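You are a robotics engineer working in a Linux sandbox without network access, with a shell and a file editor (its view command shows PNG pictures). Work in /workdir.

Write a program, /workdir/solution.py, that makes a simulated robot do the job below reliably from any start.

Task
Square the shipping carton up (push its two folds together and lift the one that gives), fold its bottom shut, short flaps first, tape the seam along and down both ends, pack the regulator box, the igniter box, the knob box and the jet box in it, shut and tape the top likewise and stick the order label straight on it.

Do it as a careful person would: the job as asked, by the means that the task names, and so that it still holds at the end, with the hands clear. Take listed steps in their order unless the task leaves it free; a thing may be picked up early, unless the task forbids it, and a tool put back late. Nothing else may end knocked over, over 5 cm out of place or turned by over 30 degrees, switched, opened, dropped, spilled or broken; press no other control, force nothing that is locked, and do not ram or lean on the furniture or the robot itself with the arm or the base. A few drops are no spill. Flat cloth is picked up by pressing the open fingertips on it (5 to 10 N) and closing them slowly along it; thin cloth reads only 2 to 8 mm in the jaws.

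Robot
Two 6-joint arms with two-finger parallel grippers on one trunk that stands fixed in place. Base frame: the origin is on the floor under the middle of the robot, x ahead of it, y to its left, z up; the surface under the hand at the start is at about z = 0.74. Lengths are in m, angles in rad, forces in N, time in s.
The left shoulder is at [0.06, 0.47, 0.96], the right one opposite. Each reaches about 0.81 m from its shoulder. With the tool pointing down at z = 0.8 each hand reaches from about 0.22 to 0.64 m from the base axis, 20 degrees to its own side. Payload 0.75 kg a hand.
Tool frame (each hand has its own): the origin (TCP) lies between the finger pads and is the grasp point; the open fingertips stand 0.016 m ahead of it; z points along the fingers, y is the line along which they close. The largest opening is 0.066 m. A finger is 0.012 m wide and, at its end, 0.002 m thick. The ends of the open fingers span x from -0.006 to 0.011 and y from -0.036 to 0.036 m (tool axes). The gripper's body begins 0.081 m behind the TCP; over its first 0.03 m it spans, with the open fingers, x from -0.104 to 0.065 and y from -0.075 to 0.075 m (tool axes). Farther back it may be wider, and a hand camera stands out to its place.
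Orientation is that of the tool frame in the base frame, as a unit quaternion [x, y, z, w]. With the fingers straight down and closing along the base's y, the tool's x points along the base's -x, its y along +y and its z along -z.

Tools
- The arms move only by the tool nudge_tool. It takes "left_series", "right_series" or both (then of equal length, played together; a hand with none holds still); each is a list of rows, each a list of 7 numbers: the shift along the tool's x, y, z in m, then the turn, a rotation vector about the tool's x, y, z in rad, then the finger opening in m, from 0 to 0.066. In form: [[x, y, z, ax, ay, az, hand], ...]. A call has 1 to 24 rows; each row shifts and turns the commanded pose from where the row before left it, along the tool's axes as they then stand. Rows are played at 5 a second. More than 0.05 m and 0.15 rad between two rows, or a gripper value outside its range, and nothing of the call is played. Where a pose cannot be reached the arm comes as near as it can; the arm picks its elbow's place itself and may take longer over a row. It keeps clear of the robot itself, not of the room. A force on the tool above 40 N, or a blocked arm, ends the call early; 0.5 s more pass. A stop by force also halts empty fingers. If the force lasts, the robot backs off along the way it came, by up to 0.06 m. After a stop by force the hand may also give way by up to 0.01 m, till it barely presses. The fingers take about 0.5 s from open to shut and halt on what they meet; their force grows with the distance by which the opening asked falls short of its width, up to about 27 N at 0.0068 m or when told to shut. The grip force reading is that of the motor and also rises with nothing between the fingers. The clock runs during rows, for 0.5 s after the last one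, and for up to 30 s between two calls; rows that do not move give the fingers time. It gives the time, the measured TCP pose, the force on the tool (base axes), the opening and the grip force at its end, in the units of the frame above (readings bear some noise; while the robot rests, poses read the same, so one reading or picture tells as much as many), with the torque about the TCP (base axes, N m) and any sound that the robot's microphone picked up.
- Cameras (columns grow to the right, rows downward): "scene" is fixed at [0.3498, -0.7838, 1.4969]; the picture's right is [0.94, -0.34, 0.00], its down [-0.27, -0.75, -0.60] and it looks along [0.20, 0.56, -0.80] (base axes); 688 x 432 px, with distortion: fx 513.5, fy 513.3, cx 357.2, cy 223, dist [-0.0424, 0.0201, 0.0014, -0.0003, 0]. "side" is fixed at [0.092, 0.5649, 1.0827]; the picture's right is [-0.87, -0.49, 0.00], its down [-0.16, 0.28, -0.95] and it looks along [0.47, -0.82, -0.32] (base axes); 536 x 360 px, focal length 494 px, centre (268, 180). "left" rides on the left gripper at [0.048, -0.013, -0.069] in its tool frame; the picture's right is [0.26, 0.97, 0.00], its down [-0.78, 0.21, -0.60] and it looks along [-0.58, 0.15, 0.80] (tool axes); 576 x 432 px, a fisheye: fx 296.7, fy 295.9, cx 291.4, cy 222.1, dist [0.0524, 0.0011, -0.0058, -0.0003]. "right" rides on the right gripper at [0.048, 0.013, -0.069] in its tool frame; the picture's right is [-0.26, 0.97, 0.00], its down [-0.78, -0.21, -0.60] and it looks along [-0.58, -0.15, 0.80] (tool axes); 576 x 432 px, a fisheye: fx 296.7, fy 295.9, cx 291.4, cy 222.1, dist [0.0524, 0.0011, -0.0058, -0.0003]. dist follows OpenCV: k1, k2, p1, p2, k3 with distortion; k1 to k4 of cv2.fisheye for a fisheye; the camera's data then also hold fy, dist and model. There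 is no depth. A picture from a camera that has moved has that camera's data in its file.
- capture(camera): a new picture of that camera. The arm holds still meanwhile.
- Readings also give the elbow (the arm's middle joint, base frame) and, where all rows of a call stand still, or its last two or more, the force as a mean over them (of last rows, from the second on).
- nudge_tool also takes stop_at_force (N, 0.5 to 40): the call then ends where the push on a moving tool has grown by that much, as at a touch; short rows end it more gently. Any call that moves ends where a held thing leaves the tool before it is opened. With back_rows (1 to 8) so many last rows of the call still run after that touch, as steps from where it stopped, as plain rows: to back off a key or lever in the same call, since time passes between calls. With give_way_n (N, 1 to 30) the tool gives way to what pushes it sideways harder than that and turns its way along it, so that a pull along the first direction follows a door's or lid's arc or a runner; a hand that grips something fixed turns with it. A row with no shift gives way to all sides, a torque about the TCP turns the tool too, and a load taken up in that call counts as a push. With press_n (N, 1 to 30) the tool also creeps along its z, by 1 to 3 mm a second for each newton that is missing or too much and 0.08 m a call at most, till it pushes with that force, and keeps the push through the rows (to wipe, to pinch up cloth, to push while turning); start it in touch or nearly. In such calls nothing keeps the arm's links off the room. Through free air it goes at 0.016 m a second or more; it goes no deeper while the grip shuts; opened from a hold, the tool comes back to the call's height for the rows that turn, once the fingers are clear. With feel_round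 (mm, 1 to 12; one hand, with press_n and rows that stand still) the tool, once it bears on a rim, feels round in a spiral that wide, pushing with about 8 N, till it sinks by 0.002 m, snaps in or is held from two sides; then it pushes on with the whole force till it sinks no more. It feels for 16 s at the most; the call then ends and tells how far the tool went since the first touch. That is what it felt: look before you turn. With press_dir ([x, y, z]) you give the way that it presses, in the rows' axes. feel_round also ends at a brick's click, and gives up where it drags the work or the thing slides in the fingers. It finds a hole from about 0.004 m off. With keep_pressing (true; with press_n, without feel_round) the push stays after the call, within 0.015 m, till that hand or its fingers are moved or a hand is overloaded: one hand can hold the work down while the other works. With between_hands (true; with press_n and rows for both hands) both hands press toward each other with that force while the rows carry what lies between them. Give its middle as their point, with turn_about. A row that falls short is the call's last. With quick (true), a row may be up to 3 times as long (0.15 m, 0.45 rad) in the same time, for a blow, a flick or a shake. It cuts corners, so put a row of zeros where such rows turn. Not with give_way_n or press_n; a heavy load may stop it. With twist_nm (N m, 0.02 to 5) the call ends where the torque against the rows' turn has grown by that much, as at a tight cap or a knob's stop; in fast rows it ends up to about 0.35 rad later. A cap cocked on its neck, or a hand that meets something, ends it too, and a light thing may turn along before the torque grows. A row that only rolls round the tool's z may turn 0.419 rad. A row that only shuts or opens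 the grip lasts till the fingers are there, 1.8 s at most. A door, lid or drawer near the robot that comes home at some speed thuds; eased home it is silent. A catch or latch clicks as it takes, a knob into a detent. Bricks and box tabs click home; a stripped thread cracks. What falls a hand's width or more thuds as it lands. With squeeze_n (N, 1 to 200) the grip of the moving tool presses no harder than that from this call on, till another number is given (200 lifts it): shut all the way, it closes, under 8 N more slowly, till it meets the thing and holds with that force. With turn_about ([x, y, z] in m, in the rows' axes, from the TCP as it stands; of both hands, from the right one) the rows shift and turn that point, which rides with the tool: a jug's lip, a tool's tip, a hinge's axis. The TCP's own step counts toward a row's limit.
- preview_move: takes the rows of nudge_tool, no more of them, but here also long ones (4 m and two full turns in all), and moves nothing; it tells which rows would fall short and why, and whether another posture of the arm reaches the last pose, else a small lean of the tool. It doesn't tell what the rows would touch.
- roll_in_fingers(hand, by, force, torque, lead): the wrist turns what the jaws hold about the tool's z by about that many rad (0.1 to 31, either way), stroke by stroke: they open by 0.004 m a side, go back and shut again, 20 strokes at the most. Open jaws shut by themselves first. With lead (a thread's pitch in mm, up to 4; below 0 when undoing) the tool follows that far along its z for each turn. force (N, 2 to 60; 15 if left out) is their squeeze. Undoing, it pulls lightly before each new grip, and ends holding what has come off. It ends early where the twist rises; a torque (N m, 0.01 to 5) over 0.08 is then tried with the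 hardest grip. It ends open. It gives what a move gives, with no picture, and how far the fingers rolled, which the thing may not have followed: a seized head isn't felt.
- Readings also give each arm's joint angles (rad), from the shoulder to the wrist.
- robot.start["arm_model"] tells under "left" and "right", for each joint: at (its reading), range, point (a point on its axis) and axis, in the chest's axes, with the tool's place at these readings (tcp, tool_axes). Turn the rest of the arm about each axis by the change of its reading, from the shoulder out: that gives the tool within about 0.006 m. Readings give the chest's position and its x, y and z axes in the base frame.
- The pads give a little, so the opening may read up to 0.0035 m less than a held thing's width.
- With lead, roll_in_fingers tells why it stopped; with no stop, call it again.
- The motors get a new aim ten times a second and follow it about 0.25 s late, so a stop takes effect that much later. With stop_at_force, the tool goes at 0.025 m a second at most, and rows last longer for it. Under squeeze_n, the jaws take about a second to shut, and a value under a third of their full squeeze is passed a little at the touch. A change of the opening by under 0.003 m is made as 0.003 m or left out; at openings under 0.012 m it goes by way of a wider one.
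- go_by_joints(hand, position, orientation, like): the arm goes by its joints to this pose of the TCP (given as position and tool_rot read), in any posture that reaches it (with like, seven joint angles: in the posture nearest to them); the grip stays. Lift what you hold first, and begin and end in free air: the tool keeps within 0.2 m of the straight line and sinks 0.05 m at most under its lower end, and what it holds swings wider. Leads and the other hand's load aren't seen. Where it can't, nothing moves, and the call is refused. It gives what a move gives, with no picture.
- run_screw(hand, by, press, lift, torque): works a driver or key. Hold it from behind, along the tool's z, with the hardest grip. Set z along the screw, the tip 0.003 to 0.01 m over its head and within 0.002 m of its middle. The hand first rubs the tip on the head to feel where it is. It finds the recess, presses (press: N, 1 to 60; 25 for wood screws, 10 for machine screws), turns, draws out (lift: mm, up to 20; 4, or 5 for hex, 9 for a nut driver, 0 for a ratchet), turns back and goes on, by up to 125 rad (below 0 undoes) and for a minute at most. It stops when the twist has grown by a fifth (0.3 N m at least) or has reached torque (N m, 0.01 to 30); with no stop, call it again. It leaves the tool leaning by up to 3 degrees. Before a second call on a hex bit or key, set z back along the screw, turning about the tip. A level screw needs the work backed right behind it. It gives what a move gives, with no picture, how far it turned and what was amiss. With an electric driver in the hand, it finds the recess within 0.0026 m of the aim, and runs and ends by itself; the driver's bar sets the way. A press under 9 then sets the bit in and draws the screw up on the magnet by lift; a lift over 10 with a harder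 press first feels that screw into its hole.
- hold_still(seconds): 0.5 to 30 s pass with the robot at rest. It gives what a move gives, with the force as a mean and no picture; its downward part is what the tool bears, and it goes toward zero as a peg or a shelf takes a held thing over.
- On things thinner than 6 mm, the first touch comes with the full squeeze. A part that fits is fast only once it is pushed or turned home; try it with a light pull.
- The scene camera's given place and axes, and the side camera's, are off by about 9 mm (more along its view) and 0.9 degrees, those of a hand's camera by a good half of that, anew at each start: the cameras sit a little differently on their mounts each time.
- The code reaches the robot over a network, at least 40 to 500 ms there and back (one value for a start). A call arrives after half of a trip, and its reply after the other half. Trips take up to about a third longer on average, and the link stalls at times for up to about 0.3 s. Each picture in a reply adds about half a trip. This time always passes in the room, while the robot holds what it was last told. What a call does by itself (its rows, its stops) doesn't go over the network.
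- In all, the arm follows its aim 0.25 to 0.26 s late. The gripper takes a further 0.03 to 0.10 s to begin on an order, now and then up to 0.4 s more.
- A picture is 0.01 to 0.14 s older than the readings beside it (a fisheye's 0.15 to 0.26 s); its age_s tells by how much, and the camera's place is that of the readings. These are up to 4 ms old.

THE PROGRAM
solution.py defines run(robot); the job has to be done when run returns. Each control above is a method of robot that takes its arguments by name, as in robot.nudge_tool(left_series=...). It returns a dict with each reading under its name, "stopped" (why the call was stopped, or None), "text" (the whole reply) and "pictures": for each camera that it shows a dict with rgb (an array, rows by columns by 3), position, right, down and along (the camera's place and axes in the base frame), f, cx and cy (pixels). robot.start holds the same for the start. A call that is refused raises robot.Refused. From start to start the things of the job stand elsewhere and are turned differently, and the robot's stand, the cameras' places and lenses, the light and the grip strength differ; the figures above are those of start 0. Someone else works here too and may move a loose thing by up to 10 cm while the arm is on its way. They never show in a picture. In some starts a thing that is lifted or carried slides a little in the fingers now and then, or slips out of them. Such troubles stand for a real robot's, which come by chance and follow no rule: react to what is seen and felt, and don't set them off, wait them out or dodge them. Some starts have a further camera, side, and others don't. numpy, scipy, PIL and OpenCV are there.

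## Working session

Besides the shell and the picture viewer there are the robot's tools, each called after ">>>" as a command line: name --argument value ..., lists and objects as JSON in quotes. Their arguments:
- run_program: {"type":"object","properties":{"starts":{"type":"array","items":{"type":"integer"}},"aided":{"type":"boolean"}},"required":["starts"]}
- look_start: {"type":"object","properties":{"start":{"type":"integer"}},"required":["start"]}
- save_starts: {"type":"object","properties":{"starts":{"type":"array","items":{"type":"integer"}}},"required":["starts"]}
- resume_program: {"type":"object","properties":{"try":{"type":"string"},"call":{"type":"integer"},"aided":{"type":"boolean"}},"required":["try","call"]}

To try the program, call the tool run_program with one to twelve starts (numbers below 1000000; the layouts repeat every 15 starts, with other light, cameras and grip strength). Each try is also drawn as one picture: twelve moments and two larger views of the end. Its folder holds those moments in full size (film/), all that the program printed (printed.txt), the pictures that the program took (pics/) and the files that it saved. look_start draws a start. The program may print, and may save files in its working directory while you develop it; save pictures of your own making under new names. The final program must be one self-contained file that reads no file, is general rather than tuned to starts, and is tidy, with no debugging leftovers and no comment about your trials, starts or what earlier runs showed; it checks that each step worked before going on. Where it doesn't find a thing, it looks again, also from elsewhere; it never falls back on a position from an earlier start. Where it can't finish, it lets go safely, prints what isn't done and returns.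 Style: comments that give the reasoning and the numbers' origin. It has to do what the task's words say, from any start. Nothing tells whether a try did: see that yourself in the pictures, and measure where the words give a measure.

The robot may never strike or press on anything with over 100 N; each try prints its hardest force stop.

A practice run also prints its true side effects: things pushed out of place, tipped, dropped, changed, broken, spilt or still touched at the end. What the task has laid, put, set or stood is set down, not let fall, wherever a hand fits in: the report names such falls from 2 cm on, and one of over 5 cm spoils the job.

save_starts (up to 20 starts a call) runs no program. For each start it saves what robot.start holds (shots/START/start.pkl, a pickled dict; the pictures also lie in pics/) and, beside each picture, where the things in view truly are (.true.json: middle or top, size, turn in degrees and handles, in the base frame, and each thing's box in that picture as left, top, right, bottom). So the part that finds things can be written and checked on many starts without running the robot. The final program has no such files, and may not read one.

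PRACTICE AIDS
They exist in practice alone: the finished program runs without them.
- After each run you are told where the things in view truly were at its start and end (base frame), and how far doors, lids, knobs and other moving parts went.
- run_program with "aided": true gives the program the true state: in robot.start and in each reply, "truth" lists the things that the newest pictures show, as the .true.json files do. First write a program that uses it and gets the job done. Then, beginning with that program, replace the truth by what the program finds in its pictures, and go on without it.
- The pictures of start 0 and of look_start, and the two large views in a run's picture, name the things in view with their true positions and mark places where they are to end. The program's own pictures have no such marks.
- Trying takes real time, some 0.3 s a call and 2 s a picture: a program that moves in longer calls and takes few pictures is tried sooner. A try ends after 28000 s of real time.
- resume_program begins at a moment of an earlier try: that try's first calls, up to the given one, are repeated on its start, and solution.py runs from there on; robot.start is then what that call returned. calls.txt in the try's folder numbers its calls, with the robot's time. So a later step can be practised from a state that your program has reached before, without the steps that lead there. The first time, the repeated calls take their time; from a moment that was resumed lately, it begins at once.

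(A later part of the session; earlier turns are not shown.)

```bash
cd /workdir && dev/lg 'DRAG|PREV|row|TROUB' 200; cat runs/068*/printed.txt | tail -5
```

```text
PREV l [0.302 0.1 0.76] 7 meet the robot's ball 5 [0.19 0.1 0.84] 0.011 wr 0.416 [1.1 0.6 1.8 -0.4 0.6 -1.7]
PREV l [0.269 0.1 0.76] 10 meet the robot's ball 8 [0.18 0.1 0.83] 0.004 wr 0.387 [1.3 0.6 2 -0.9 0.7 2]
PREV l [0.204 0.1 0.8] 16 meet the robot's ball 15 [0.18 0.05 0.86] 0.023 wr 0.383 [1.3 0.4 2 -0.4 0.7 -1.5]
PREV l [0.254 0.1 0.8] 11 meet the robot's ball 7 [0.18 0.1 0.84] 0.004 wr 0.382 [1.3 0.5 2 -0.8 0.7 1.9]
PREV l [0.36 0.1 0.85] [0.3 0 -1] ? every row is in reach
PREV l [0.174 0.1 0.85] 19 meet the robot's ball 17 [0.17 0.06 0.85] 0.026 wr 0.376 [1.5 0.3 2 -0.7 0.9 2]
PREV l [0.304 0.24 0.76] 6 meet the robot's ball 5 [0.19 0.24 0.84] 0.016 wr 0.3 [0.9 0.4 2.3 -0.6 0.4 -1.7]
PREV l [0.27 0.24 0.76] 10 meet the robot's ball 8 [0.18 0.24 0.83] 0.009 wr 0.256 [1.1 0.4 2.5 -1.4 0.5 2.5]
PREV l [0.205 0.24 0.8] 16 meet the robot's ball 5 [0.09 0.24 0.88] 0.026 wr 0.25 [1.2 0.1 2.5 -0.5 0.5 -1.5]
PREV l [0.255 0.24 0.8] 11 meet the robot's ball 7 [0.18 0.24 0.84] 0.008 wr 0.249 [1.2 0.2 2.5 -1.1 0.5 2.2]
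PREV l [0.36 0.24 0.85] [0.3 0 -1] ? every row is in reach
PREV l [0.174 0.24 0.85] 19 meet the robot's ball 17 [0.18 0.2 0.85] 0.029 wr 0.239 [1.5 0 2.5 -0.8 0.8 2.1]
PREV l [0.304 0.4 0.76] 6 meet the robot's ball 5 [0.2 0.4 0.85] 0.02 wr 0.205 [0.3 0.2 2.6 -1.2 0.1 -1.6]
PREV l [0.29 0.4 0.76] 8 end (1 is at th ball 8 [0.2 0.39 0.83] 0.027 wr 0.15 [0.5 0.3 2.8 0.5 -0.5 0]
PREV l [0.294 0.4 0.8] 7 meet the robot's ball 5 [0.18 0.4 0.89] 0.038 wr 0.198 [0.4 0 2.7 -0.4 0.2 -2.4]
PREV l [0.258 0.4 0.8] 11 meet the robot's ball 7 [0.19 0.4 0.84] 0.015 wr 0.121 [0.6 -0.1 2.9 -2.1 0.3 2.7]
PREV l [0.247 0.4 0.85] 12 meet the robot's ball 5 [0.14 0.4 0.94] 0.079 wr 0.173 [0.5 -0.4 2.8 -0.2 0.5 -2.5]
PREV l [0.22 0.4 0.85] 15 meet the robot's ball 7 [0.15 0.4 0.89] 0.038 wr 0.112 [0.9 -0.6 3 -0.8 0.5 1.6]
PREV r [0.293 -0.3 0.86] 8 meet the robot's ball 4 [0.18 -0.27 0.85] 0.017 wr 0.226 [1.3 0.3 2.6 -1.5 1.2 1.3]
PREV r [0.294 -0.3 0.86] 7 meet the robot's ball 0 [0.18 -0.27 0.85] 0.018 wr 0.226 [1.3 0.3 2.6 -1.5 1.2 -1.8]
PREV r [0.294 -0.3 0.86] 7 meet the robot's ball 4 [0.18 -0.32 0.85] 0.015 wr 0.149 [1.2 0.3 2.8 -2.1 1.2 1.5]
PREV r [0.293 -0.3 0.86] 8 meet the robot's ball 0 [0.18 -0.32 0.85] 0.014 wr 0.149 [1.2 0.3 2.8 -2.1 1.2 -1.6]
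PREV none 10 the arm would meet the robot's body
PREV none 10 the arm would meet the robot's body
PREV r [0.293 -0.2 0.86] 8 meet the robot's ball 4 [0.18 -0.17 0.85] 0.016 wr 0.323 [1.4 0.5 2.2 -1.3 1.3 1.1]
PREV r [0.295 -0.2 0.86] 7 meet the robot's ball 0 [0.18 -0.17 0.85] 0.018 wr 0.324 [1.4 0.5 2.2 -1.3 1.3 -2.1]
PREV r [0.294 -0.2 0.86] 7 meet the robot's ball 4 [0.18 -0.22 0.85] 0.014 wr 0.245 [1.4 0.3 2.5 -1.8 1.1 1.3]
PREV r [0.293 -0.2 0.86] 8 meet the robot's ball 0 [0.18 -0.22 0.85] 0.014 wr 0.244 [1.4 0.3 2.5 -1.8 1.1 -1.9]
PREV r [0.287 -0.2 0.86] 8 meet the robot's ball 4 [0.19 -0.25 0.85] 0.019 wr 0.191 [1.2 0.3 2.7 -2.4 1.1 1.5]
PREV r [0.285 -0.2 0.86] 8 meet the robot's ball 0 [0.18 -0.25 0.85] 0.017 wr 0.191 [1.2 0.3 2.7 -2.4 1.1 -1.7]
PREV r [0.302 -0.2 0.86] 7 end (1 is at th ball 5 [0.16 -0.23 0.9] 0.04 wr 0.179 [0.8 0.3 2.7 -0.1 -1.1 -1.6]
PREV r [0.301 -0.2 0.86] 7 end (1 is at th ball 0 [0.22 -0.28 0.84] 0.051 wr 0.179 [0.8 0.3 2.7 -0.1 -1.1 1.6]
```

```bash
cd /workdir && wc -l src/*.py && cat dev/cfg && cat src/a_head.py
```

```text
  166 src/a_head.py
  299 src/b_vision.py
  112 src/c_models.py
  352 src/d_motion.py
  118 src/e_survey.py
  204 src/f_erect.py
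  123 src/g_flaps.py
   95 src/h_tape.py
  192 src/i_boxes.py
   54 src/j_label.py
   35 src/y_run.py
 1750 total
#!/bin/bash
# cfg RESUME LAST [extra files]
cd /workdir; echo "RESUME, LAST = $1, $2  #D" > /tmp/cfg.py; shift; shift; dev/build /tmp/cfg.py "$@"
"""Erect a shipping carton, tape its bottom, pack four boxes, tape its top and label it.

Lengths are in m. Angles are in degrees wherever a helper such as heading() or
turn() takes them; joint angles and rotation vectors are in rad.
"""
import re
from itertools import product

import cv2
import numpy as np
from scipy.spatial.transform import Rotation
import pickle, glob, time, os, sys  #D
np.set_printoptions(precision=3, suppress=True, linewidth=200)  #D
LOG = []  #D
def log(*a):  #D
    if not LOG: LOG.append(open('log.txt', 'w'))  #D
    print(*a, file=LOG[0], flush=True)  #D

X, Y, Z = np.eye(3)
TABLE = 0.74


class Trouble(Exception):
    """A step cannot be done or did not work."""


# ---------------------------------------------------------------- geometry

def unit(v):
    return np.asarray(v, float) / np.linalg.norm(v)


def cos(deg):
    return np.cos(np.radians(deg))


def sin(deg):
    return np.sin(np.radians(deg))


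def heading(deg):
    return np.array([cos(deg), sin(deg), 0.0])


def bearing(v):
    return np.degrees(np.arctan2(v[1], v[0]))


def wrap(deg, period=360):
    return (deg + period / 2) % period - period / 2


def level(p, z=0.0):
    return np.array([p[0], p[1], z])


def left_of(v):
    return np.array([-v[1], v[0], 0.0])


def rot(w):
    return cv2.Rodrigues(np.asarray(w, float))[0]


def turn(axis, deg):
    return rot(axis * np.radians(deg))


def rotvec(R):
    return Rotation.from_matrix(R).as_rotvec()


def frame(along, closing, bulge=np.zeros(3)):
    """Tool axes with the fingers pointing 'along' and shutting along 'closing'.
    With 'bulge', the hand's bulky side (the depth camera, on its -x) is turned that way."""
    z = unit(along)
    y = unit(closing - z * (closing @ z))
    if np.cross(y, z) @ bulge > 0:
        y = -y
    return np.column_stack([np.cross(y, z), y, z])


def tipped(point, R, gap=0.0, side=np.zeros(3)):
    """Tool pose that puts the fingertips (16 mm ahead of the TCP) at a point.
    With open jaws and a 'side', it is the tip of the finger on that side."""
    return point - R @ [0, np.sign(R[:, 1] @ side) * gap / 2, 0.016], R


def offset(pose, shift=0.0, back=0.0):
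    """A pose shifted, and drawn back along the fingers."""
    return pose[0] + shift - pose[1][:, 2] * back, pose[1]


def between(a, b, step=0.02, twist=0.09, count=None):
    """Evenly spaced poses after pose a, up to pose b."""
    w = rotvec(a[1].T @ b[1])
    count = count or int(max(1, np.ceil(np.linalg.norm(b[0] - a[0]) / step), np.ceil(np.linalg.norm(w) / twist)))
    return [(a[0] + (b[0] - a[0]) * s, a[1] @ rot(w * s)) for s in np.arange(1, count + 1) / count]


def through(poses, step=0.02, twist=0.09):
    return [poses[0]] + [p for a, b in zip(poses, poses[1:]) for p in between(a, b, step, twist)]


def cuboid(low, high):
    """The six faces of a box, as corners (6, 4, 3)."""
    corners = np.array([[(low, high)[i >> k & 1][k] for k in range(3)] for i in range(8)], float)
    return corners[[[0, 1, 3, 2], [4, 5, 7, 6], [0, 1, 5, 4], [2, 3, 7, 6], [0, 2, 6, 4], [1, 3, 7, 5]]]


# -------------------------------------------------------------- kinematics
# Link lengths, the upper arm's bend and the joint ranges are those of
# robot.start["arm_model"]. The third of the seven joint readings never moves
# and is left out; the left arm mirrors the right one.

UPPER, FORE, HAND, BEND = 0.3058, 0.3000, 0.1997, 0.196
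SHOULDER = {"left": np.array([0.06, 0.47, 0.96]), "right": np.array([0.06, -0.47, 0.96])}
MIRROR = {"left": np.array([-1, 1, 1, -1, 1, -1.0]), "right": np.ones(6)}
RANGE = np.array([[-3.054, 3.054], [-1.815, 1.222], [0.035, 3.106], [-3.054, 3.054], [-1.833, 2.199], [-3.054, 3.054]])
FLANGE = np.column_stack([-Z, Y, X])


def links(side, q):
    """Elbow, wrist, TCP and tool axes at joint angles q."""
    q = q * MIRROR[side]
    R = rot(Z * q[0])
    elbow = SHOULDER[side] + R @ rot(Y * (q[1] + BEND))[:, 2] * UPPER
    R = R @ rot(Y * (q[1] + q[2] - np.pi / 2))
    wrist = elbow + R[:, 0] * FORE
    R = R @ rot(X * q[3]) @ rot(Y * q[4]) @ rot(X * q[5])
    return elbow, wrist, wrist + R[:, 0] * HAND, R @ FLANGE


def forward(side, q):
    return links(side, q)[2:]


def inverse(side, pose):
    """The elbow-up postures that reach a pose: none, or one for each way the wrist can bend."""
    w = pose[0] - pose[1][:, 2] * HAND - SHOULDER[side]
    d = np.linalg.norm(w)
    if not 0.1 < d < UPPER + FORE - 0.001:
        return []
    q1 = np.arctan2(w[1], w[0])
    q2 = np.arccos(w[2] / d) - np.arccos((UPPER**2 + d * d - FORE**2) / (2 * UPPER * d)) - BEND
    q3 = np.pi + BEND - np.arccos((UPPER**2 + FORE**2 - d * d) / (2 * UPPER * FORE))
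    M = (rot(Z * q1) @ rot(Y * (q2 + q3 - np.pi / 2))).T @ pose[1] @ FLANGE.T
    found = [np.array([q1, q2, q3, np.arctan2(s * M[1, 0], -s * M[2, 0]), s * np.arccos(np.clip(M[0, 0], -1, 1)),
                       np.arctan2(s * M[0, 1], s * M[0, 2])]) * MIRROR[side] for s in (1, -1)]
    return [q for q in found if np.all((q > RANGE[:, 0]) & (q < RANGE[:, 1]))]


def nearest(side, pose, q):
    return min(inverse(side, pose), key=lambda k: np.abs(k - q).sum(), default=None)


def advance(side, q, pose, splits=4):
    """The posture in which the hand arrives at a pose by the straight way from posture q; None if it would have to jump."""
    end = nearest(side, pose, q)
    if end is None or np.abs(end - q).max() < 0.5:
        return end
    if splits:
        q = advance(side, q, between(forward(side, q), pose, count=2)[0], splits - 1)
        return None if q is None else advance(side, q, pose, splits - 1)
    return None
```

```bash
cd /workdir && cat src/c_models.py src/d_motion.py
```

```text
# ------------------------------------------------------- the things' shapes
# Half sizes of the carton: 0.24 x 0.17 inside, of 3.5 mm card. The long flaps hinge
# one thickness further out than the short ones, so that they close over them.

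HALF_LONG, HALF_SHORT, CARD, FLAP = 0.12, 0.085, 0.0035, 0.085
HINGE_LONG, HINGE_SHORT = 0.0505, 0.047   # from the middle of the walls


def sleeve(angle, lower, upper):
    """Faces of the carton's tube, whose short walls stand at 'angle' to the long ones.

    x runs along the long walls and z along the tube; the origin is its middle. 'lower' and 'upper'
    give how far the flaps at each end are folded inward, for the walls at -y, +x, +y and -x."""
    w = heading(angle) * HALF_SHORT
    corners = [X * HALF_LONG * i + w * j for i, j in ((-1, -1), (1, -1), (1, 1), (-1, 1))]
    faces = []
    for k in range(4):
        a, b = corners[k], corners[(k + 1) % 4]
        along, hinge = unit(b - a), (HINGE_LONG, HINGE_SHORT)[k % 2]
        out = -left_of(along)
        for skin in (0, CARD):
            faces.append([p + out * skin + Z * hinge * s for p, s in ((a, -1), (b, -1), (b, 1), (a, 1))])
            for s, fold in ((-1, lower[k]), (1, upper[k])):
                root = out * skin * cos(fold) + Z * s * (hinge + skin * sin(fold))
                tip = root + (Z * s * cos(fold) - out * sin(fold)) * FLAP
                c, d = a + along * 0.002, b - along * 0.002
                faces.append([c + root, d + root, d + tip, c + tip])
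    return np.array(faces)


def lying(angle):
    """The tube on a long wall; the origin lies under the middle of that wall."""
    faces = sleeve(angle, [0] * 4, [0] * 4) + heading(angle) * HALF_SHORT + Y * CARD
    return faces[..., [0, 2, 1]]


def flat_carton(pose=(0, 0, -90)):
    """The carton as it comes: the folded tube gapes by 2 degrees. Its heading points to the right."""
    faces = lying(2)
    return Thing("carton", "card", lambda: faces, pose, detail=24)


class Carton(Thing):
    """The squared carton: upright on its shut bottom, or bottom up on the edges of its top flaps.
    After place and heading, its pose holds the walls' angle and the folds of the four upper flaps.

    t runs along the seam toward the robot's left, v across it, away from the robot."""

    def __init__(self, upright, place, course, angle=90, flaps=(0, 0, 0, 0)):
        self.upright = upright
        super().__init__("carton", "card", self.sides, [*place[:2], course, angle, *flaps],
                         TABLE + HINGE_LONG + (0.002 if upright else FLAP), detail=20)

    def sides(self, angle, *upper):
        return sleeve(angle, [90 * self.upright] * 4, upper)

    @property
    def t(self):
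        return heading(self.pose[2])

    @property
    def v(self):
        return -left_of(self.t)

    def at(self, along=0.0, across=0.0, up=0.0):
        """A point measured from the middle of the shut upper face."""
        return (self.centre + self.t * along - heading(self.pose[2] + self.pose[3]) * across
                + Z * (HINGE_LONG + 0.0025 + up))


BOXES = {"regulator box": ("blue", (0.090, 0.055, 0.038)), "igniter box": ("red", (0.085, 0.045, 0.030)),
         "knob box": ("green", (0.052, 0.052, 0.038)), "jet box": ("yellow", (0.050, 0.040, 0.026))}


class Box(Thing):
    """One of the boxes to pack. Its heading is that of its longer side."""

    def __init__(self, name):
        colour, self.size = BOXES[name]
        self.symmetry = 90 if self.size[0] == self.size[1] else 180
        super().__init__(name, colour, self.sides, [0, 0, 0])

    def sides(self):
        return cuboid(np.multiply(self.size, (-0.5, -0.5, 0)), np.multiply(self.size, (0.5, 0.5, 1)))


LABEL_HALF, LABEL_Z = np.array([0.057, 0.038]), 0.815


def label_shape():
    return np.array([[[i * LABEL_HALF[0], j * LABEL_HALF[1], 0] for i, j in ((-1, -1), (1, -1), (1, 1), (-1, 1))]])


# The label lies on a black feeder and sticks out of its front by 24 mm.
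FEEDER = cuboid((-0.033, -0.06, TABLE - LABEL_Z), (0.085, 0.06, 0))

# The tape gun lying on its side; x runs from the handle to the head. Only the red parts,
# the handle and the face of the roll's hub, are fitted.
GUN_HALF, HUB = 0.029, np.array([0.035, 0.011, 0.025])
ROLLER = np.array([0.1415, -0.0505, 0])   # the pressing roller, 12 mm in radius
GUN_RED = np.concatenate([cuboid((-0.152, -0.026, -0.015), (-0.028, -0.006, 0.014)),
                          [[HUB] + [HUB + heading(a + 22.5 * k) * 0.038 for k in range(3)] for a in range(0, 360, 45)]])
GUN_BULK = np.concatenate([cuboid((-0.019, -0.043, -GUN_HALF), (0.089, 0.065, GUN_HALF)),
                           cuboid((0.08, -0.063, -GUN_HALF), (0.154, -0.01, GUN_HALF))])

# What is always there: the table, the robot's base plate, and the instruction board
# (an A3 sheet that leans back by 30 degrees), taken as near as the carton leaves room for.
ROOM = np.array([[[0.2, -1, TABLE], [1, -1, TABLE], [1, 1, TABLE], [0.2, 1, TABLE]],
                 [[-0.3, -0.7, 0.83], [0.15, -0.7, 0.83], [0.15, 0.7, 0.83], [-0.3, 0.7, 0.83]],
                 [[0.64, -0.5, TABLE], [0.64, 0.0, TABLE], [0.79, 0.0, 1.0], [0.79, -0.5, 1.0]]])


# ------------------------------------------------------------------ motion

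OPEN = 0.066
REACH = 0.595   # shoulder to wrist; the arm is straight at 0.606 and weak near it
REST = np.array([-0.1, -0.5, 1.7, 0, 1.3, 0])   # hand drawn in, high, on its own side

# The hand as balls (x, y, z, radius in the tool frame), after the robot's description:
# the fingers' rail, the depth camera on -x, the fisheye on +x, the motor and the wrist.
BODY = np.array([[0, y, -0.098, 0.02] for y in (-0.055, -0.028, 0, 0.028, 0.055)]
                + [[-0.082, 0, -0.112, 0.028], [-0.045, 0, -0.115, 0.02], [0.044, 0, -0.072, 0.024],
                   [0.04, 0, -0.105, 0.022], [0, 0, -0.135, 0.035], [0, 0, -0.17, 0.04]])
FINGER = np.array([[0, 0.001, 0.011, 0.005], [0, 0.002, 0, 0.006], [0, 0.005, -0.015, 0.008],
                   [0, 0.009, -0.035, 0.012], [0, 0.014, -0.06, 0.018]])


def hand_balls(pose, gap, load=None):
    finger = FINGER + [0, gap / 2, 0, 0]
    balls = np.vstack([BODY, finger, finger * [1, -1, 1, 1], *(load or ())])
    return np.column_stack([pose[0] + balls[:, :3] @ pose[1].T, balls[:, 3]])


def clearance(balls, faces):
    """Least distance from any ball to any of the (rectangular) faces."""
    offset = balls[:, None, :3] - faces[:, 0]
    for edge in (faces[:, 1] - faces[:, 0], faces[:, 3] - faces[:, 0]):
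        share = np.clip((offset * edge).sum(-1) / ((edge * edge).sum(-1) + 1e-12), 0, 1)
        offset = offset - share[..., None] * edge
    return (np.linalg.norm(offset, axis=-1) - balls[:, 3:]).min()


def spacing(balls, others):
    return (np.linalg.norm(balls[:, None, :3] - others[:, :3], axis=-1) - balls[:, 3:] - others[:, 3]).min()


def friction_band(side, q):
    """Reading less command at which each joint comes to rest, after turning up and after turning down.

    Friction sets the band's width; the shoulder also sags, the more the farther the hand is out."""
    _, wrist, tcp, _ = links(side, q)
    out = np.linalg.norm(level((wrist + tcp) / 2 - SHOULDER[side])) - 0.39
    middle = np.array([0, 0.2 + 3.2 * out, -0.1, 0, 0.15, 0])
    half = np.array([0.17, 1.0 + 1.4 * out, 0.45, 0.2, 0.25, 0.22])
    return np.radians([middle - half, middle + half])


class Arm:
    """One arm. All poses are true ones: the joints' readings plus the offsets that survey() finds."""

    def __init__(self, side):
        self.side, self.sign = side, 1 if side == "left" else -1
        self.offset, self.mount_error, self.table_tone = np.zeros(6), np.zeros(6), None
        self.grip, self.load = OPEN, None   # load: what the hand holds, as balls in the tool frame
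        self.way = np.zeros(6, int)   # for each joint: 1 if it last turned downward

    def read(self, reply):
        self.q = np.delete(reply[self.side + "_joint angles"], 2)
        self.gap = reply[self.side + "_finger_gap"]
        self.force = np.array(reply[self.side + "_contact_force"])

    @property
    def pose(self):
        return forward(self.side, self.q + self.offset)

    @property
    def aim(self):
        """Where the hand was last meant to be. What it presses on keeps it from there."""
        return forward(self.side, self.aim_q + self.offset)

    def postures(self, poses, start=None):
        """The ways to pass through all poses without a jump, each as an array of joint readings."""
        if max(np.linalg.norm(p - R[:, 2] * HAND - SHOULDER[self.side]) for p, R in poses) > REACH + 0.008 * (start is not None):
            return []
        found = []
        for q in inverse(self.side, poses[0]) if start is None else [start + self.offset]:
            chain = []
            for pose in poses:
                q = advance(self.side, q, pose)
                if q is None:
                    break
                chain.append(q - self.offset)
            else:
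                margin = 0.06 * (start is None)
                if np.all((chain > RANGE[:, 0] + margin) & (chain < RANGE[:, 1] - margin)):
                    found.append(np.array(chain))
        return found

    def reaches(self, poses):
        """Whether the arm can follow the poses with its wrist well bent forward. Near straight, it whirls."""
        return any(chain[:, 4].min() > 0.25 for chain in self.postures(poses))

    def eased(self, pose):
        """The pose, leaned about the line through its fingertips just as far as the arm's reach requires."""
        tips = offset(pose, back=-0.016)[0]
        for lean in sorted(np.arange(-45, 45, 0.5), key=abs):
            leaned = tipped(tips, pose[1] @ turn(Y, lean))
            if np.linalg.norm(offset(leaned, back=HAND)[0] - SHOULDER[self.side]) < REACH - 0.012:
                return leaned
        return pose

    def balls(self, q):
        elbow, wrist, tcp, R = links(self.side, q + self.offset)
        forearm = [[*(wrist + (elbow - wrist) * s), 0.04] for s in np.linspace(0, 1, 6)]
        return np.vstack([hand_balls((tcp, R), self.grip, self.load), forearm])

    def rows(self, chain):
        """Rows for nudge_tool that lead along joint postures, with the friction allowed for."""
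        rows = []
        for q in chain:
            moved = np.abs(q - self.aim_q) > 0.0015
            self.way = np.where(moved, q < self.aim_q, self.way)
            self.aim_q = np.where(moved, q, self.aim_q)
            p, R = forward(self.side, q - friction_band(self.side, q)[self.way, range(6)])
            shift, spin = self.sent[1].T @ (p - self.sent[0]), rotvec(self.sent[1].T @ R)
            shift *= min(1, 0.049 / (np.linalg.norm(shift) + 1e-12))
            spin *= min(1, 0.148 / (np.linalg.norm(spin) + 1e-12))
            self.sent = self.sent[0] + self.sent[1] @ shift, self.sent[1] @ rot(spin)
            rows.append([*map(float, shift), *map(float, spin), float(self.grip)])
        return rows

    def restart(self):
        """Take the reading as the command, as the robot does after a stop."""
        self.aim_q, self.sent = self.q.copy(), forward(self.side, self.q)

    def settle(self, before):
        """After a move in free air the joints that moved lie at the edge of their friction band.
        Counting from there makes the next move take out whatever miss is left."""
        band, sent = friction_band(self.side, self.q), nearest(self.side, self.sent, self.q)
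        lag = np.clip(self.q - (self.q if sent is None else sent), *band)
        lag = np.where((self.q - before) * (1 - 2 * self.way) > 0.006, band[self.way, range(6)], lag)
        self.aim_q, self.sent = self.q.copy(), forward(self.side, self.q - lag)


class Stopped(Trouble):
    """The robot ended a move early."""


class Rig:
    """Both arms, and the things that they have to keep clear of."""

    def __init__(self, robot):
        self.robot, self.things = robot, {}
        self.left, self.right = self.arms = Arm("left"), Arm("right")
        self.truth = {}  #D
        self.call("hold_still", seconds=0.5)
        for arm in self.arms:
            arm.restart()

    def call(self, name, **arguments):
        reply = getattr(self.robot, name)(**arguments)
        self.debug(reply)  #D
        if "left_joint angles" in reply:
            for arm in self.arms:
                arm.read(reply)
        return reply

    def play(self, chains, touching=()):
        """Lead arms along joint postures, together; the other arm holds still."""
        before = {arm: arm.q.copy() for arm in chains}
        first, count = 0, max(map(len, chains.values())) + 1
        while first < count:
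            steps = range(first, min(first + 24, count))
            series = {arm.side + "_series": arm.rows([chains[arm][min(i, len(chains[arm]) - 1)] for i in steps])
                      if arm in chains else [[0.0] * 6 + [float(arm.grip)]] * len(steps) for arm in self.arms}
            reply = self.call("nudge_tool", **series)
            stop = reply["stopped"] or "out of reach" in reply["text"] and "a pose was out of reach"
            first += len(steps)
            if stop:
                self.report(chains, reply)  #D
                log(*[l[:300] for l in reply["text"].split("\n") if "reach" in l or "stopped" in l], [a.q.round(2) for a in chains])  #D
                for arm in self.arms:
                    arm.restart()
                # The robot also stops when a flap that merely slid between the fingers comes out of them.
                slid = re.search(r"row (\d+).*left the tool", stop)
                if not slid or any(arm.load is not None for arm in self.arms):
                    raise Stopped(stop)
                first = steps[0] + int(slid[1])
        self.report(chains, reply)  #D
        for arm in chains:
            if arm not in touching:
                arm.settle(before[arm])

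    def follow(self, paths, touching=()):
        """Lead hands along equally many poses, a row to each; more where a joint would have to turn fast."""
        for _ in range(4):
            chains = {arm: arm.postures(path, arm.aim_q) for arm, path in paths.items()}
            if not all(chains.values()):
                log("NO CHAIN", [(a.side, a.aim_q, p[0][0], p[-1][0]) for a, p in paths.items() if not chains[a]])  #D
                raise Trouble("a hand cannot follow its path")
            fast = np.max([np.abs(np.diff([arm.aim_q, *chains[arm][0]], axis=0)).max(1) for arm in paths], axis=0) > 0.25
            if not fast.any():
                break
            paths = {arm: [p for a, b, more in zip([arm.aim] + path, path, fast) for p in between(a, b, count=1 + more)]
                     for arm, path in paths.items()}
        self.play({arm: chain[0] for arm, chain in chains.items()}, touching)

    def go(self, goals, step=0.02, touching=(), exact=False):
        """Move hands straight to poses. With 'exact', a miss of over 2 mm is taken out afterwards."""
        count = max(len(between(arm.aim, goal, step)) for arm, goal in goals.items())
        self.follow({arm: between(arm.aim, goal, count=count) for arm, goal in goals.items()}, touching)
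        if exact and any(np.linalg.norm(arm.pose[0] - goal[0]) > 0.002 for arm, goal in goals.items()):
            self.go(goals, step, touching)

    def shift(self, moves, **how):
        self.go({arm: (arm.aim[0] + move, arm.aim[1]) for arm, move in moves.items()}, **how)

    def jaws(self, gaps):
        for arm, gap in gaps.items():
            arm.grip = gap
        reply = self.call("nudge_tool", **{arm.side + "_series": [[0.0] * 6 + [float(arm.grip)]] * 3 for arm in self.arms})
        log("jaws", [(a.side[0], round(a.gap * 1000, 1)) for a in gaps], reply["stopped"] or "")  #D
        if reply["stopped"]:
            for arm in self.arms:
                arm.restart()

    def grasp(self, arm, name, thinnest, thickest, load=()):
        """Shut the jaws and check by their opening that the thing is between them."""
        self.jaws({arm: 0})
        if not thinnest <= arm.gap <= thickest:
            raise Trouble(f"the {name} was not gripped")
        arm.load = list(load)

    def release(self, arm, gap):
        arm.load = None
        self.jaws({arm: min(gap, OPEN)})

    def faces(self, *skip):
        return np.concatenate([ROOM] + [t.solid() for t in self.things.values() if t not in skip])

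    def other(self, arm):
        return self.arms[arm is self.left]

    def room(self, arm):
        """A function that gives how far this arm, in a posture, is from the things and the other arm."""
        faces, others = self.faces(), self.other(arm).balls(self.other(arm).q)
        return lambda q: min(clearance(arm.balls(q), faces), spacing(arm.balls(q), others))

    def travel(self, arm, goal):
        """Go to a posture through free air, joint by joint, arching over or round what is in the way."""
        if spacing(arm.balls(goal), self.other(arm).balls(self.other(arm).q)) < 0.015:
            self.rest(self.other(arm))
        start, free = arm.aim_q, self.room(arm)
        s = np.linspace(0, 1, 25)
        need = np.minimum(0.03, np.minimum(free(start) + 0.2 * s, free(goal) + 0.2 * (1 - s)) - 0.004)
        best = -np.inf, None
        for arch in sorted(product((0, -0.3), np.arange(0, -0.9, -0.1), (0, 0.3, -0.3)), key=np.linalg.norm):
            def path(s, arch=arch):
                return start + np.outer(s, goal - start) + np.outer(np.sin(np.pi * s), [*arch, 0, 0, 0])
            margin = min(min(free(q) - n, q[2] - 0.4 + 1e-3, 3 - q[2]) for q, n in zip(path(s), need))
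            best = max(best, (margin, path), key=lambda b: b[0])
            if margin >= 0:
                break
        log("travel", arm.side, goal.round(1), np.round(arch, 1), round(best[0], 3))  #D
        if best[0] < -0.025:
            raise Trouble(f"no free way for the {arm.side} arm")
        fine = best[1](np.linspace(0, 1, 121))
        poses = [forward(arm.side, q) for q in fine]
        cost = np.cumsum([0] + [max(np.linalg.norm(b[0] - a[0]) / 0.035, np.linalg.norm(rotvec(a[1].T @ b[1])) / 0.13,
                                    np.abs(k - q).max() / 0.15) for a, b, q, k in zip(poses, poses[1:], fine, fine[1:])])
        marks = np.linspace(0, cost[-1], int(cost[-1]) + 3)[1:]
        self.play({arm: best[1](np.interp(marks, cost + np.arange(121) * 1e-9, np.linspace(0, 1, 121)))})
        if np.abs(arm.q - goal).max() > 0.3:
            raise Trouble(f"the {arm.side} arm ended in another posture")

    def choose(self, arm, options):
        """Of options (cost, poses, tag), take the cheapest that the arm can follow.
        Returns its tag and the posture to begin in. A wrist bent backward counts extra."""
        best = np.inf, None, None
        for cost, poses, tag in sorted(options, key=lambda option: option[0]):
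            if cost >= best[0]:
                break
            for chain in arm.postures(through(poses, 0.03, 0.15)):
                total = cost + 0.02 * np.abs(chain[0] - arm.q).sum() + 0.5 * (chain[0][4] < 0) + (np.abs(chain[:, 4]).min() < 0.2)
                best = min(best, (total, tag, chain[0]), key=lambda b: b[0])
        if best[2] is None:
            raise Trouble(f"the {arm.side} hand cannot reach")
        return best[1:]

    def approach(self, arm, options, gap):
        """Choose among options, go to the first pose with the jaws at 'gap', and return the tag."""
        tag, q = self.choose(arm, options)
        arm.grip = gap
        self.travel(arm, q)
        return tag

    def rest(self, *arms):
        for arm in arms:
            if np.abs(arm.q - REST).max() > 0.1:
                self.travel(arm, REST)

    def look(self, arm):
        """A picture from where the hand is, once the soft joints have come to rest."""
        self.call("hold_still", seconds=0.5)
        picture = self.call("capture", camera=arm.side)["pictures"][arm.side]
        self.keep(arm, picture)  #D
        return Shot(arm, picture)

    def view(self, arm, eye, target, roll=0):
        """A picture of a target from about 'eye', with the hand rolled about so far from its easy posture."""
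        arm.grip = OPEN
        free, options = self.room(arm), []
        # The fingers fill the picture's lower half, so the target is put 13 degrees above the middle.
        own = frame([-0.39, 0.1 * arm.sign, 0.914], Y)
        for back, extra in product((0, 0.04, 0.08, 0.12), (0, 25, -25, 50, -50)):
            place = eye + unit(SHOULDER[arm.side] + Z * 0.2 - eye) * back
            gaze = unit(target - place)
            R = turn(gaze, roll + extra) @ frame(gaze, left_of(place - SHOULDER[arm.side])) @ own.T
            pose = place - R @ [0.048, -0.013 * arm.sign, -0.069], R
            options += [(back + abs(extra) / 500, q[0]) for q in arm.postures([pose]) if q[0][4] > 0.2]
        for _, q in sorted(options, key=lambda option: option[0]):
            if free(q) > 0.025:
                self.travel(arm, q)
                return self.look(arm)
        raise Trouble(f"the {arm.side} camera finds no place to look from")

    def debug(self, r):  #D
        self.clock = r.get("clock", getattr(self, "clock", 0))  #D
        self.now = {t["name"].replace("shipping carton ", "").replace("shipping ", ""): t for t in r.get("truth", [])} or getattr(self, "now", {})  #D
        self.truth.update(self.now)  #D
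        for l in r["text"].split("\n"):  #D
            if l.startswith("heard"): log("   ", l[:100])  #D
    def report(self, chains, r):  #D
        for a in chains:  #D
            log(round(self.clock), a.side[0], a.pose[0], "miss", ((a.pose[0] - a.aim[0]) * 1000).round(), np.degrees(rotvec(a.pose[1] @ a.aim[1].T)).round(), "F", a.force.round(), "g", round(a.gap * 1000, 1), (r["stopped"] or "")[:90], "SHORT" * ("out of reach" in r["text"]))  #D
    def state(self, tag=""):  #D
        t = self.now; c = t.get("carton")  #D
        s = " ".join(f"{''.join(w[0] for w in k.split())}={v['now']:.0f}" for k, v in sorted(t.items()) if "now" in v and abs(v["now"]) > 1.5 and k != "back wall")  #D
        if c: log("   >>", tag, c["centre"], c["yaw"], c["tilt"], s, *[(t[k]["centre"], t[k]["yaw"], t[k]["tilt"]) for k in t if k == tag])  #D
    def save(self, name):  #D
        things = {k: (t.pose, t.z, getattr(t, "upright", None)) for k, t in self.things.items()}  #D
        rest = {k: v for k, v in self.__dict__.items() if k not in ("robot", "things", "left", "right", "arms")}  #D
        pickle.dump((things, rest, [a.__dict__ for a in self.arms]), open(f"state_{name}.pkl", "wb")); log("SAVED", name, "clock", self.clock)  #D
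    def resume(self):  #D
        if not RESUME: return 0  #D
        found = [pickle.load(open(f, "rb")) for run in RESUME[0].split() for f in glob.glob(f"/workdir/runs/{run}*/state_{RESUME[1]}.pkl")]  #D
        things, rest, arms = min(found, key=lambda d: abs(d[1]["clock"] - self.clock) + 10 * np.abs(d[2][0]["q"] - self.left.q).sum() + 10 * np.abs(d[2][1]["q"] - self.right.q).sum())  #D
        if abs(rest["clock"] - self.clock) > 4: raise SystemExit(f"wrong call: clock {self.clock} for {rest['clock']}")  #D
        self.__dict__.update(rest)  #D
        for a, d in zip(self.arms, arms): a.__dict__.update(d)  #D
        self.things = rebuild(things)  #D
        return RESUME[2] if len(RESUME) > 2 else RESUME[1] + 1  #D
    def keep(self, arm, picture):  #D
        self.count = getattr(self, "count", 0) + 1  #D
        log("shot", self.count, arm.side, arm.q.round(2))  #D
        pickle.dump(dict(side=arm.side, q=arm.q.copy(), pic=picture, truth=self.now, offset=arm.offset, mount=arm.mount_error, tone=arm.table_tone, things={k: (t.pose, t.z, getattr(t, 'upright', None)) for k, t in self.things.items()}), open(f"shot_{self.count:03d}.pkl", "wb"))  #D
def rebuild(things):  #D
    out, fresh = {}, {e[0].name: e[0] for e in wanted()}  #D
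    for k, (pose, z, upright) in things.items():  #D
        t = fresh[k] if len(pose) == 3 else Thing("carton", "card", lying, pose, detail=20) if len(pose) == 4 else Carton(upright, pose, 0)  #D
        t.pose, t.z, out[k] = np.array(pose), z, t  #D
    return out  #D
```

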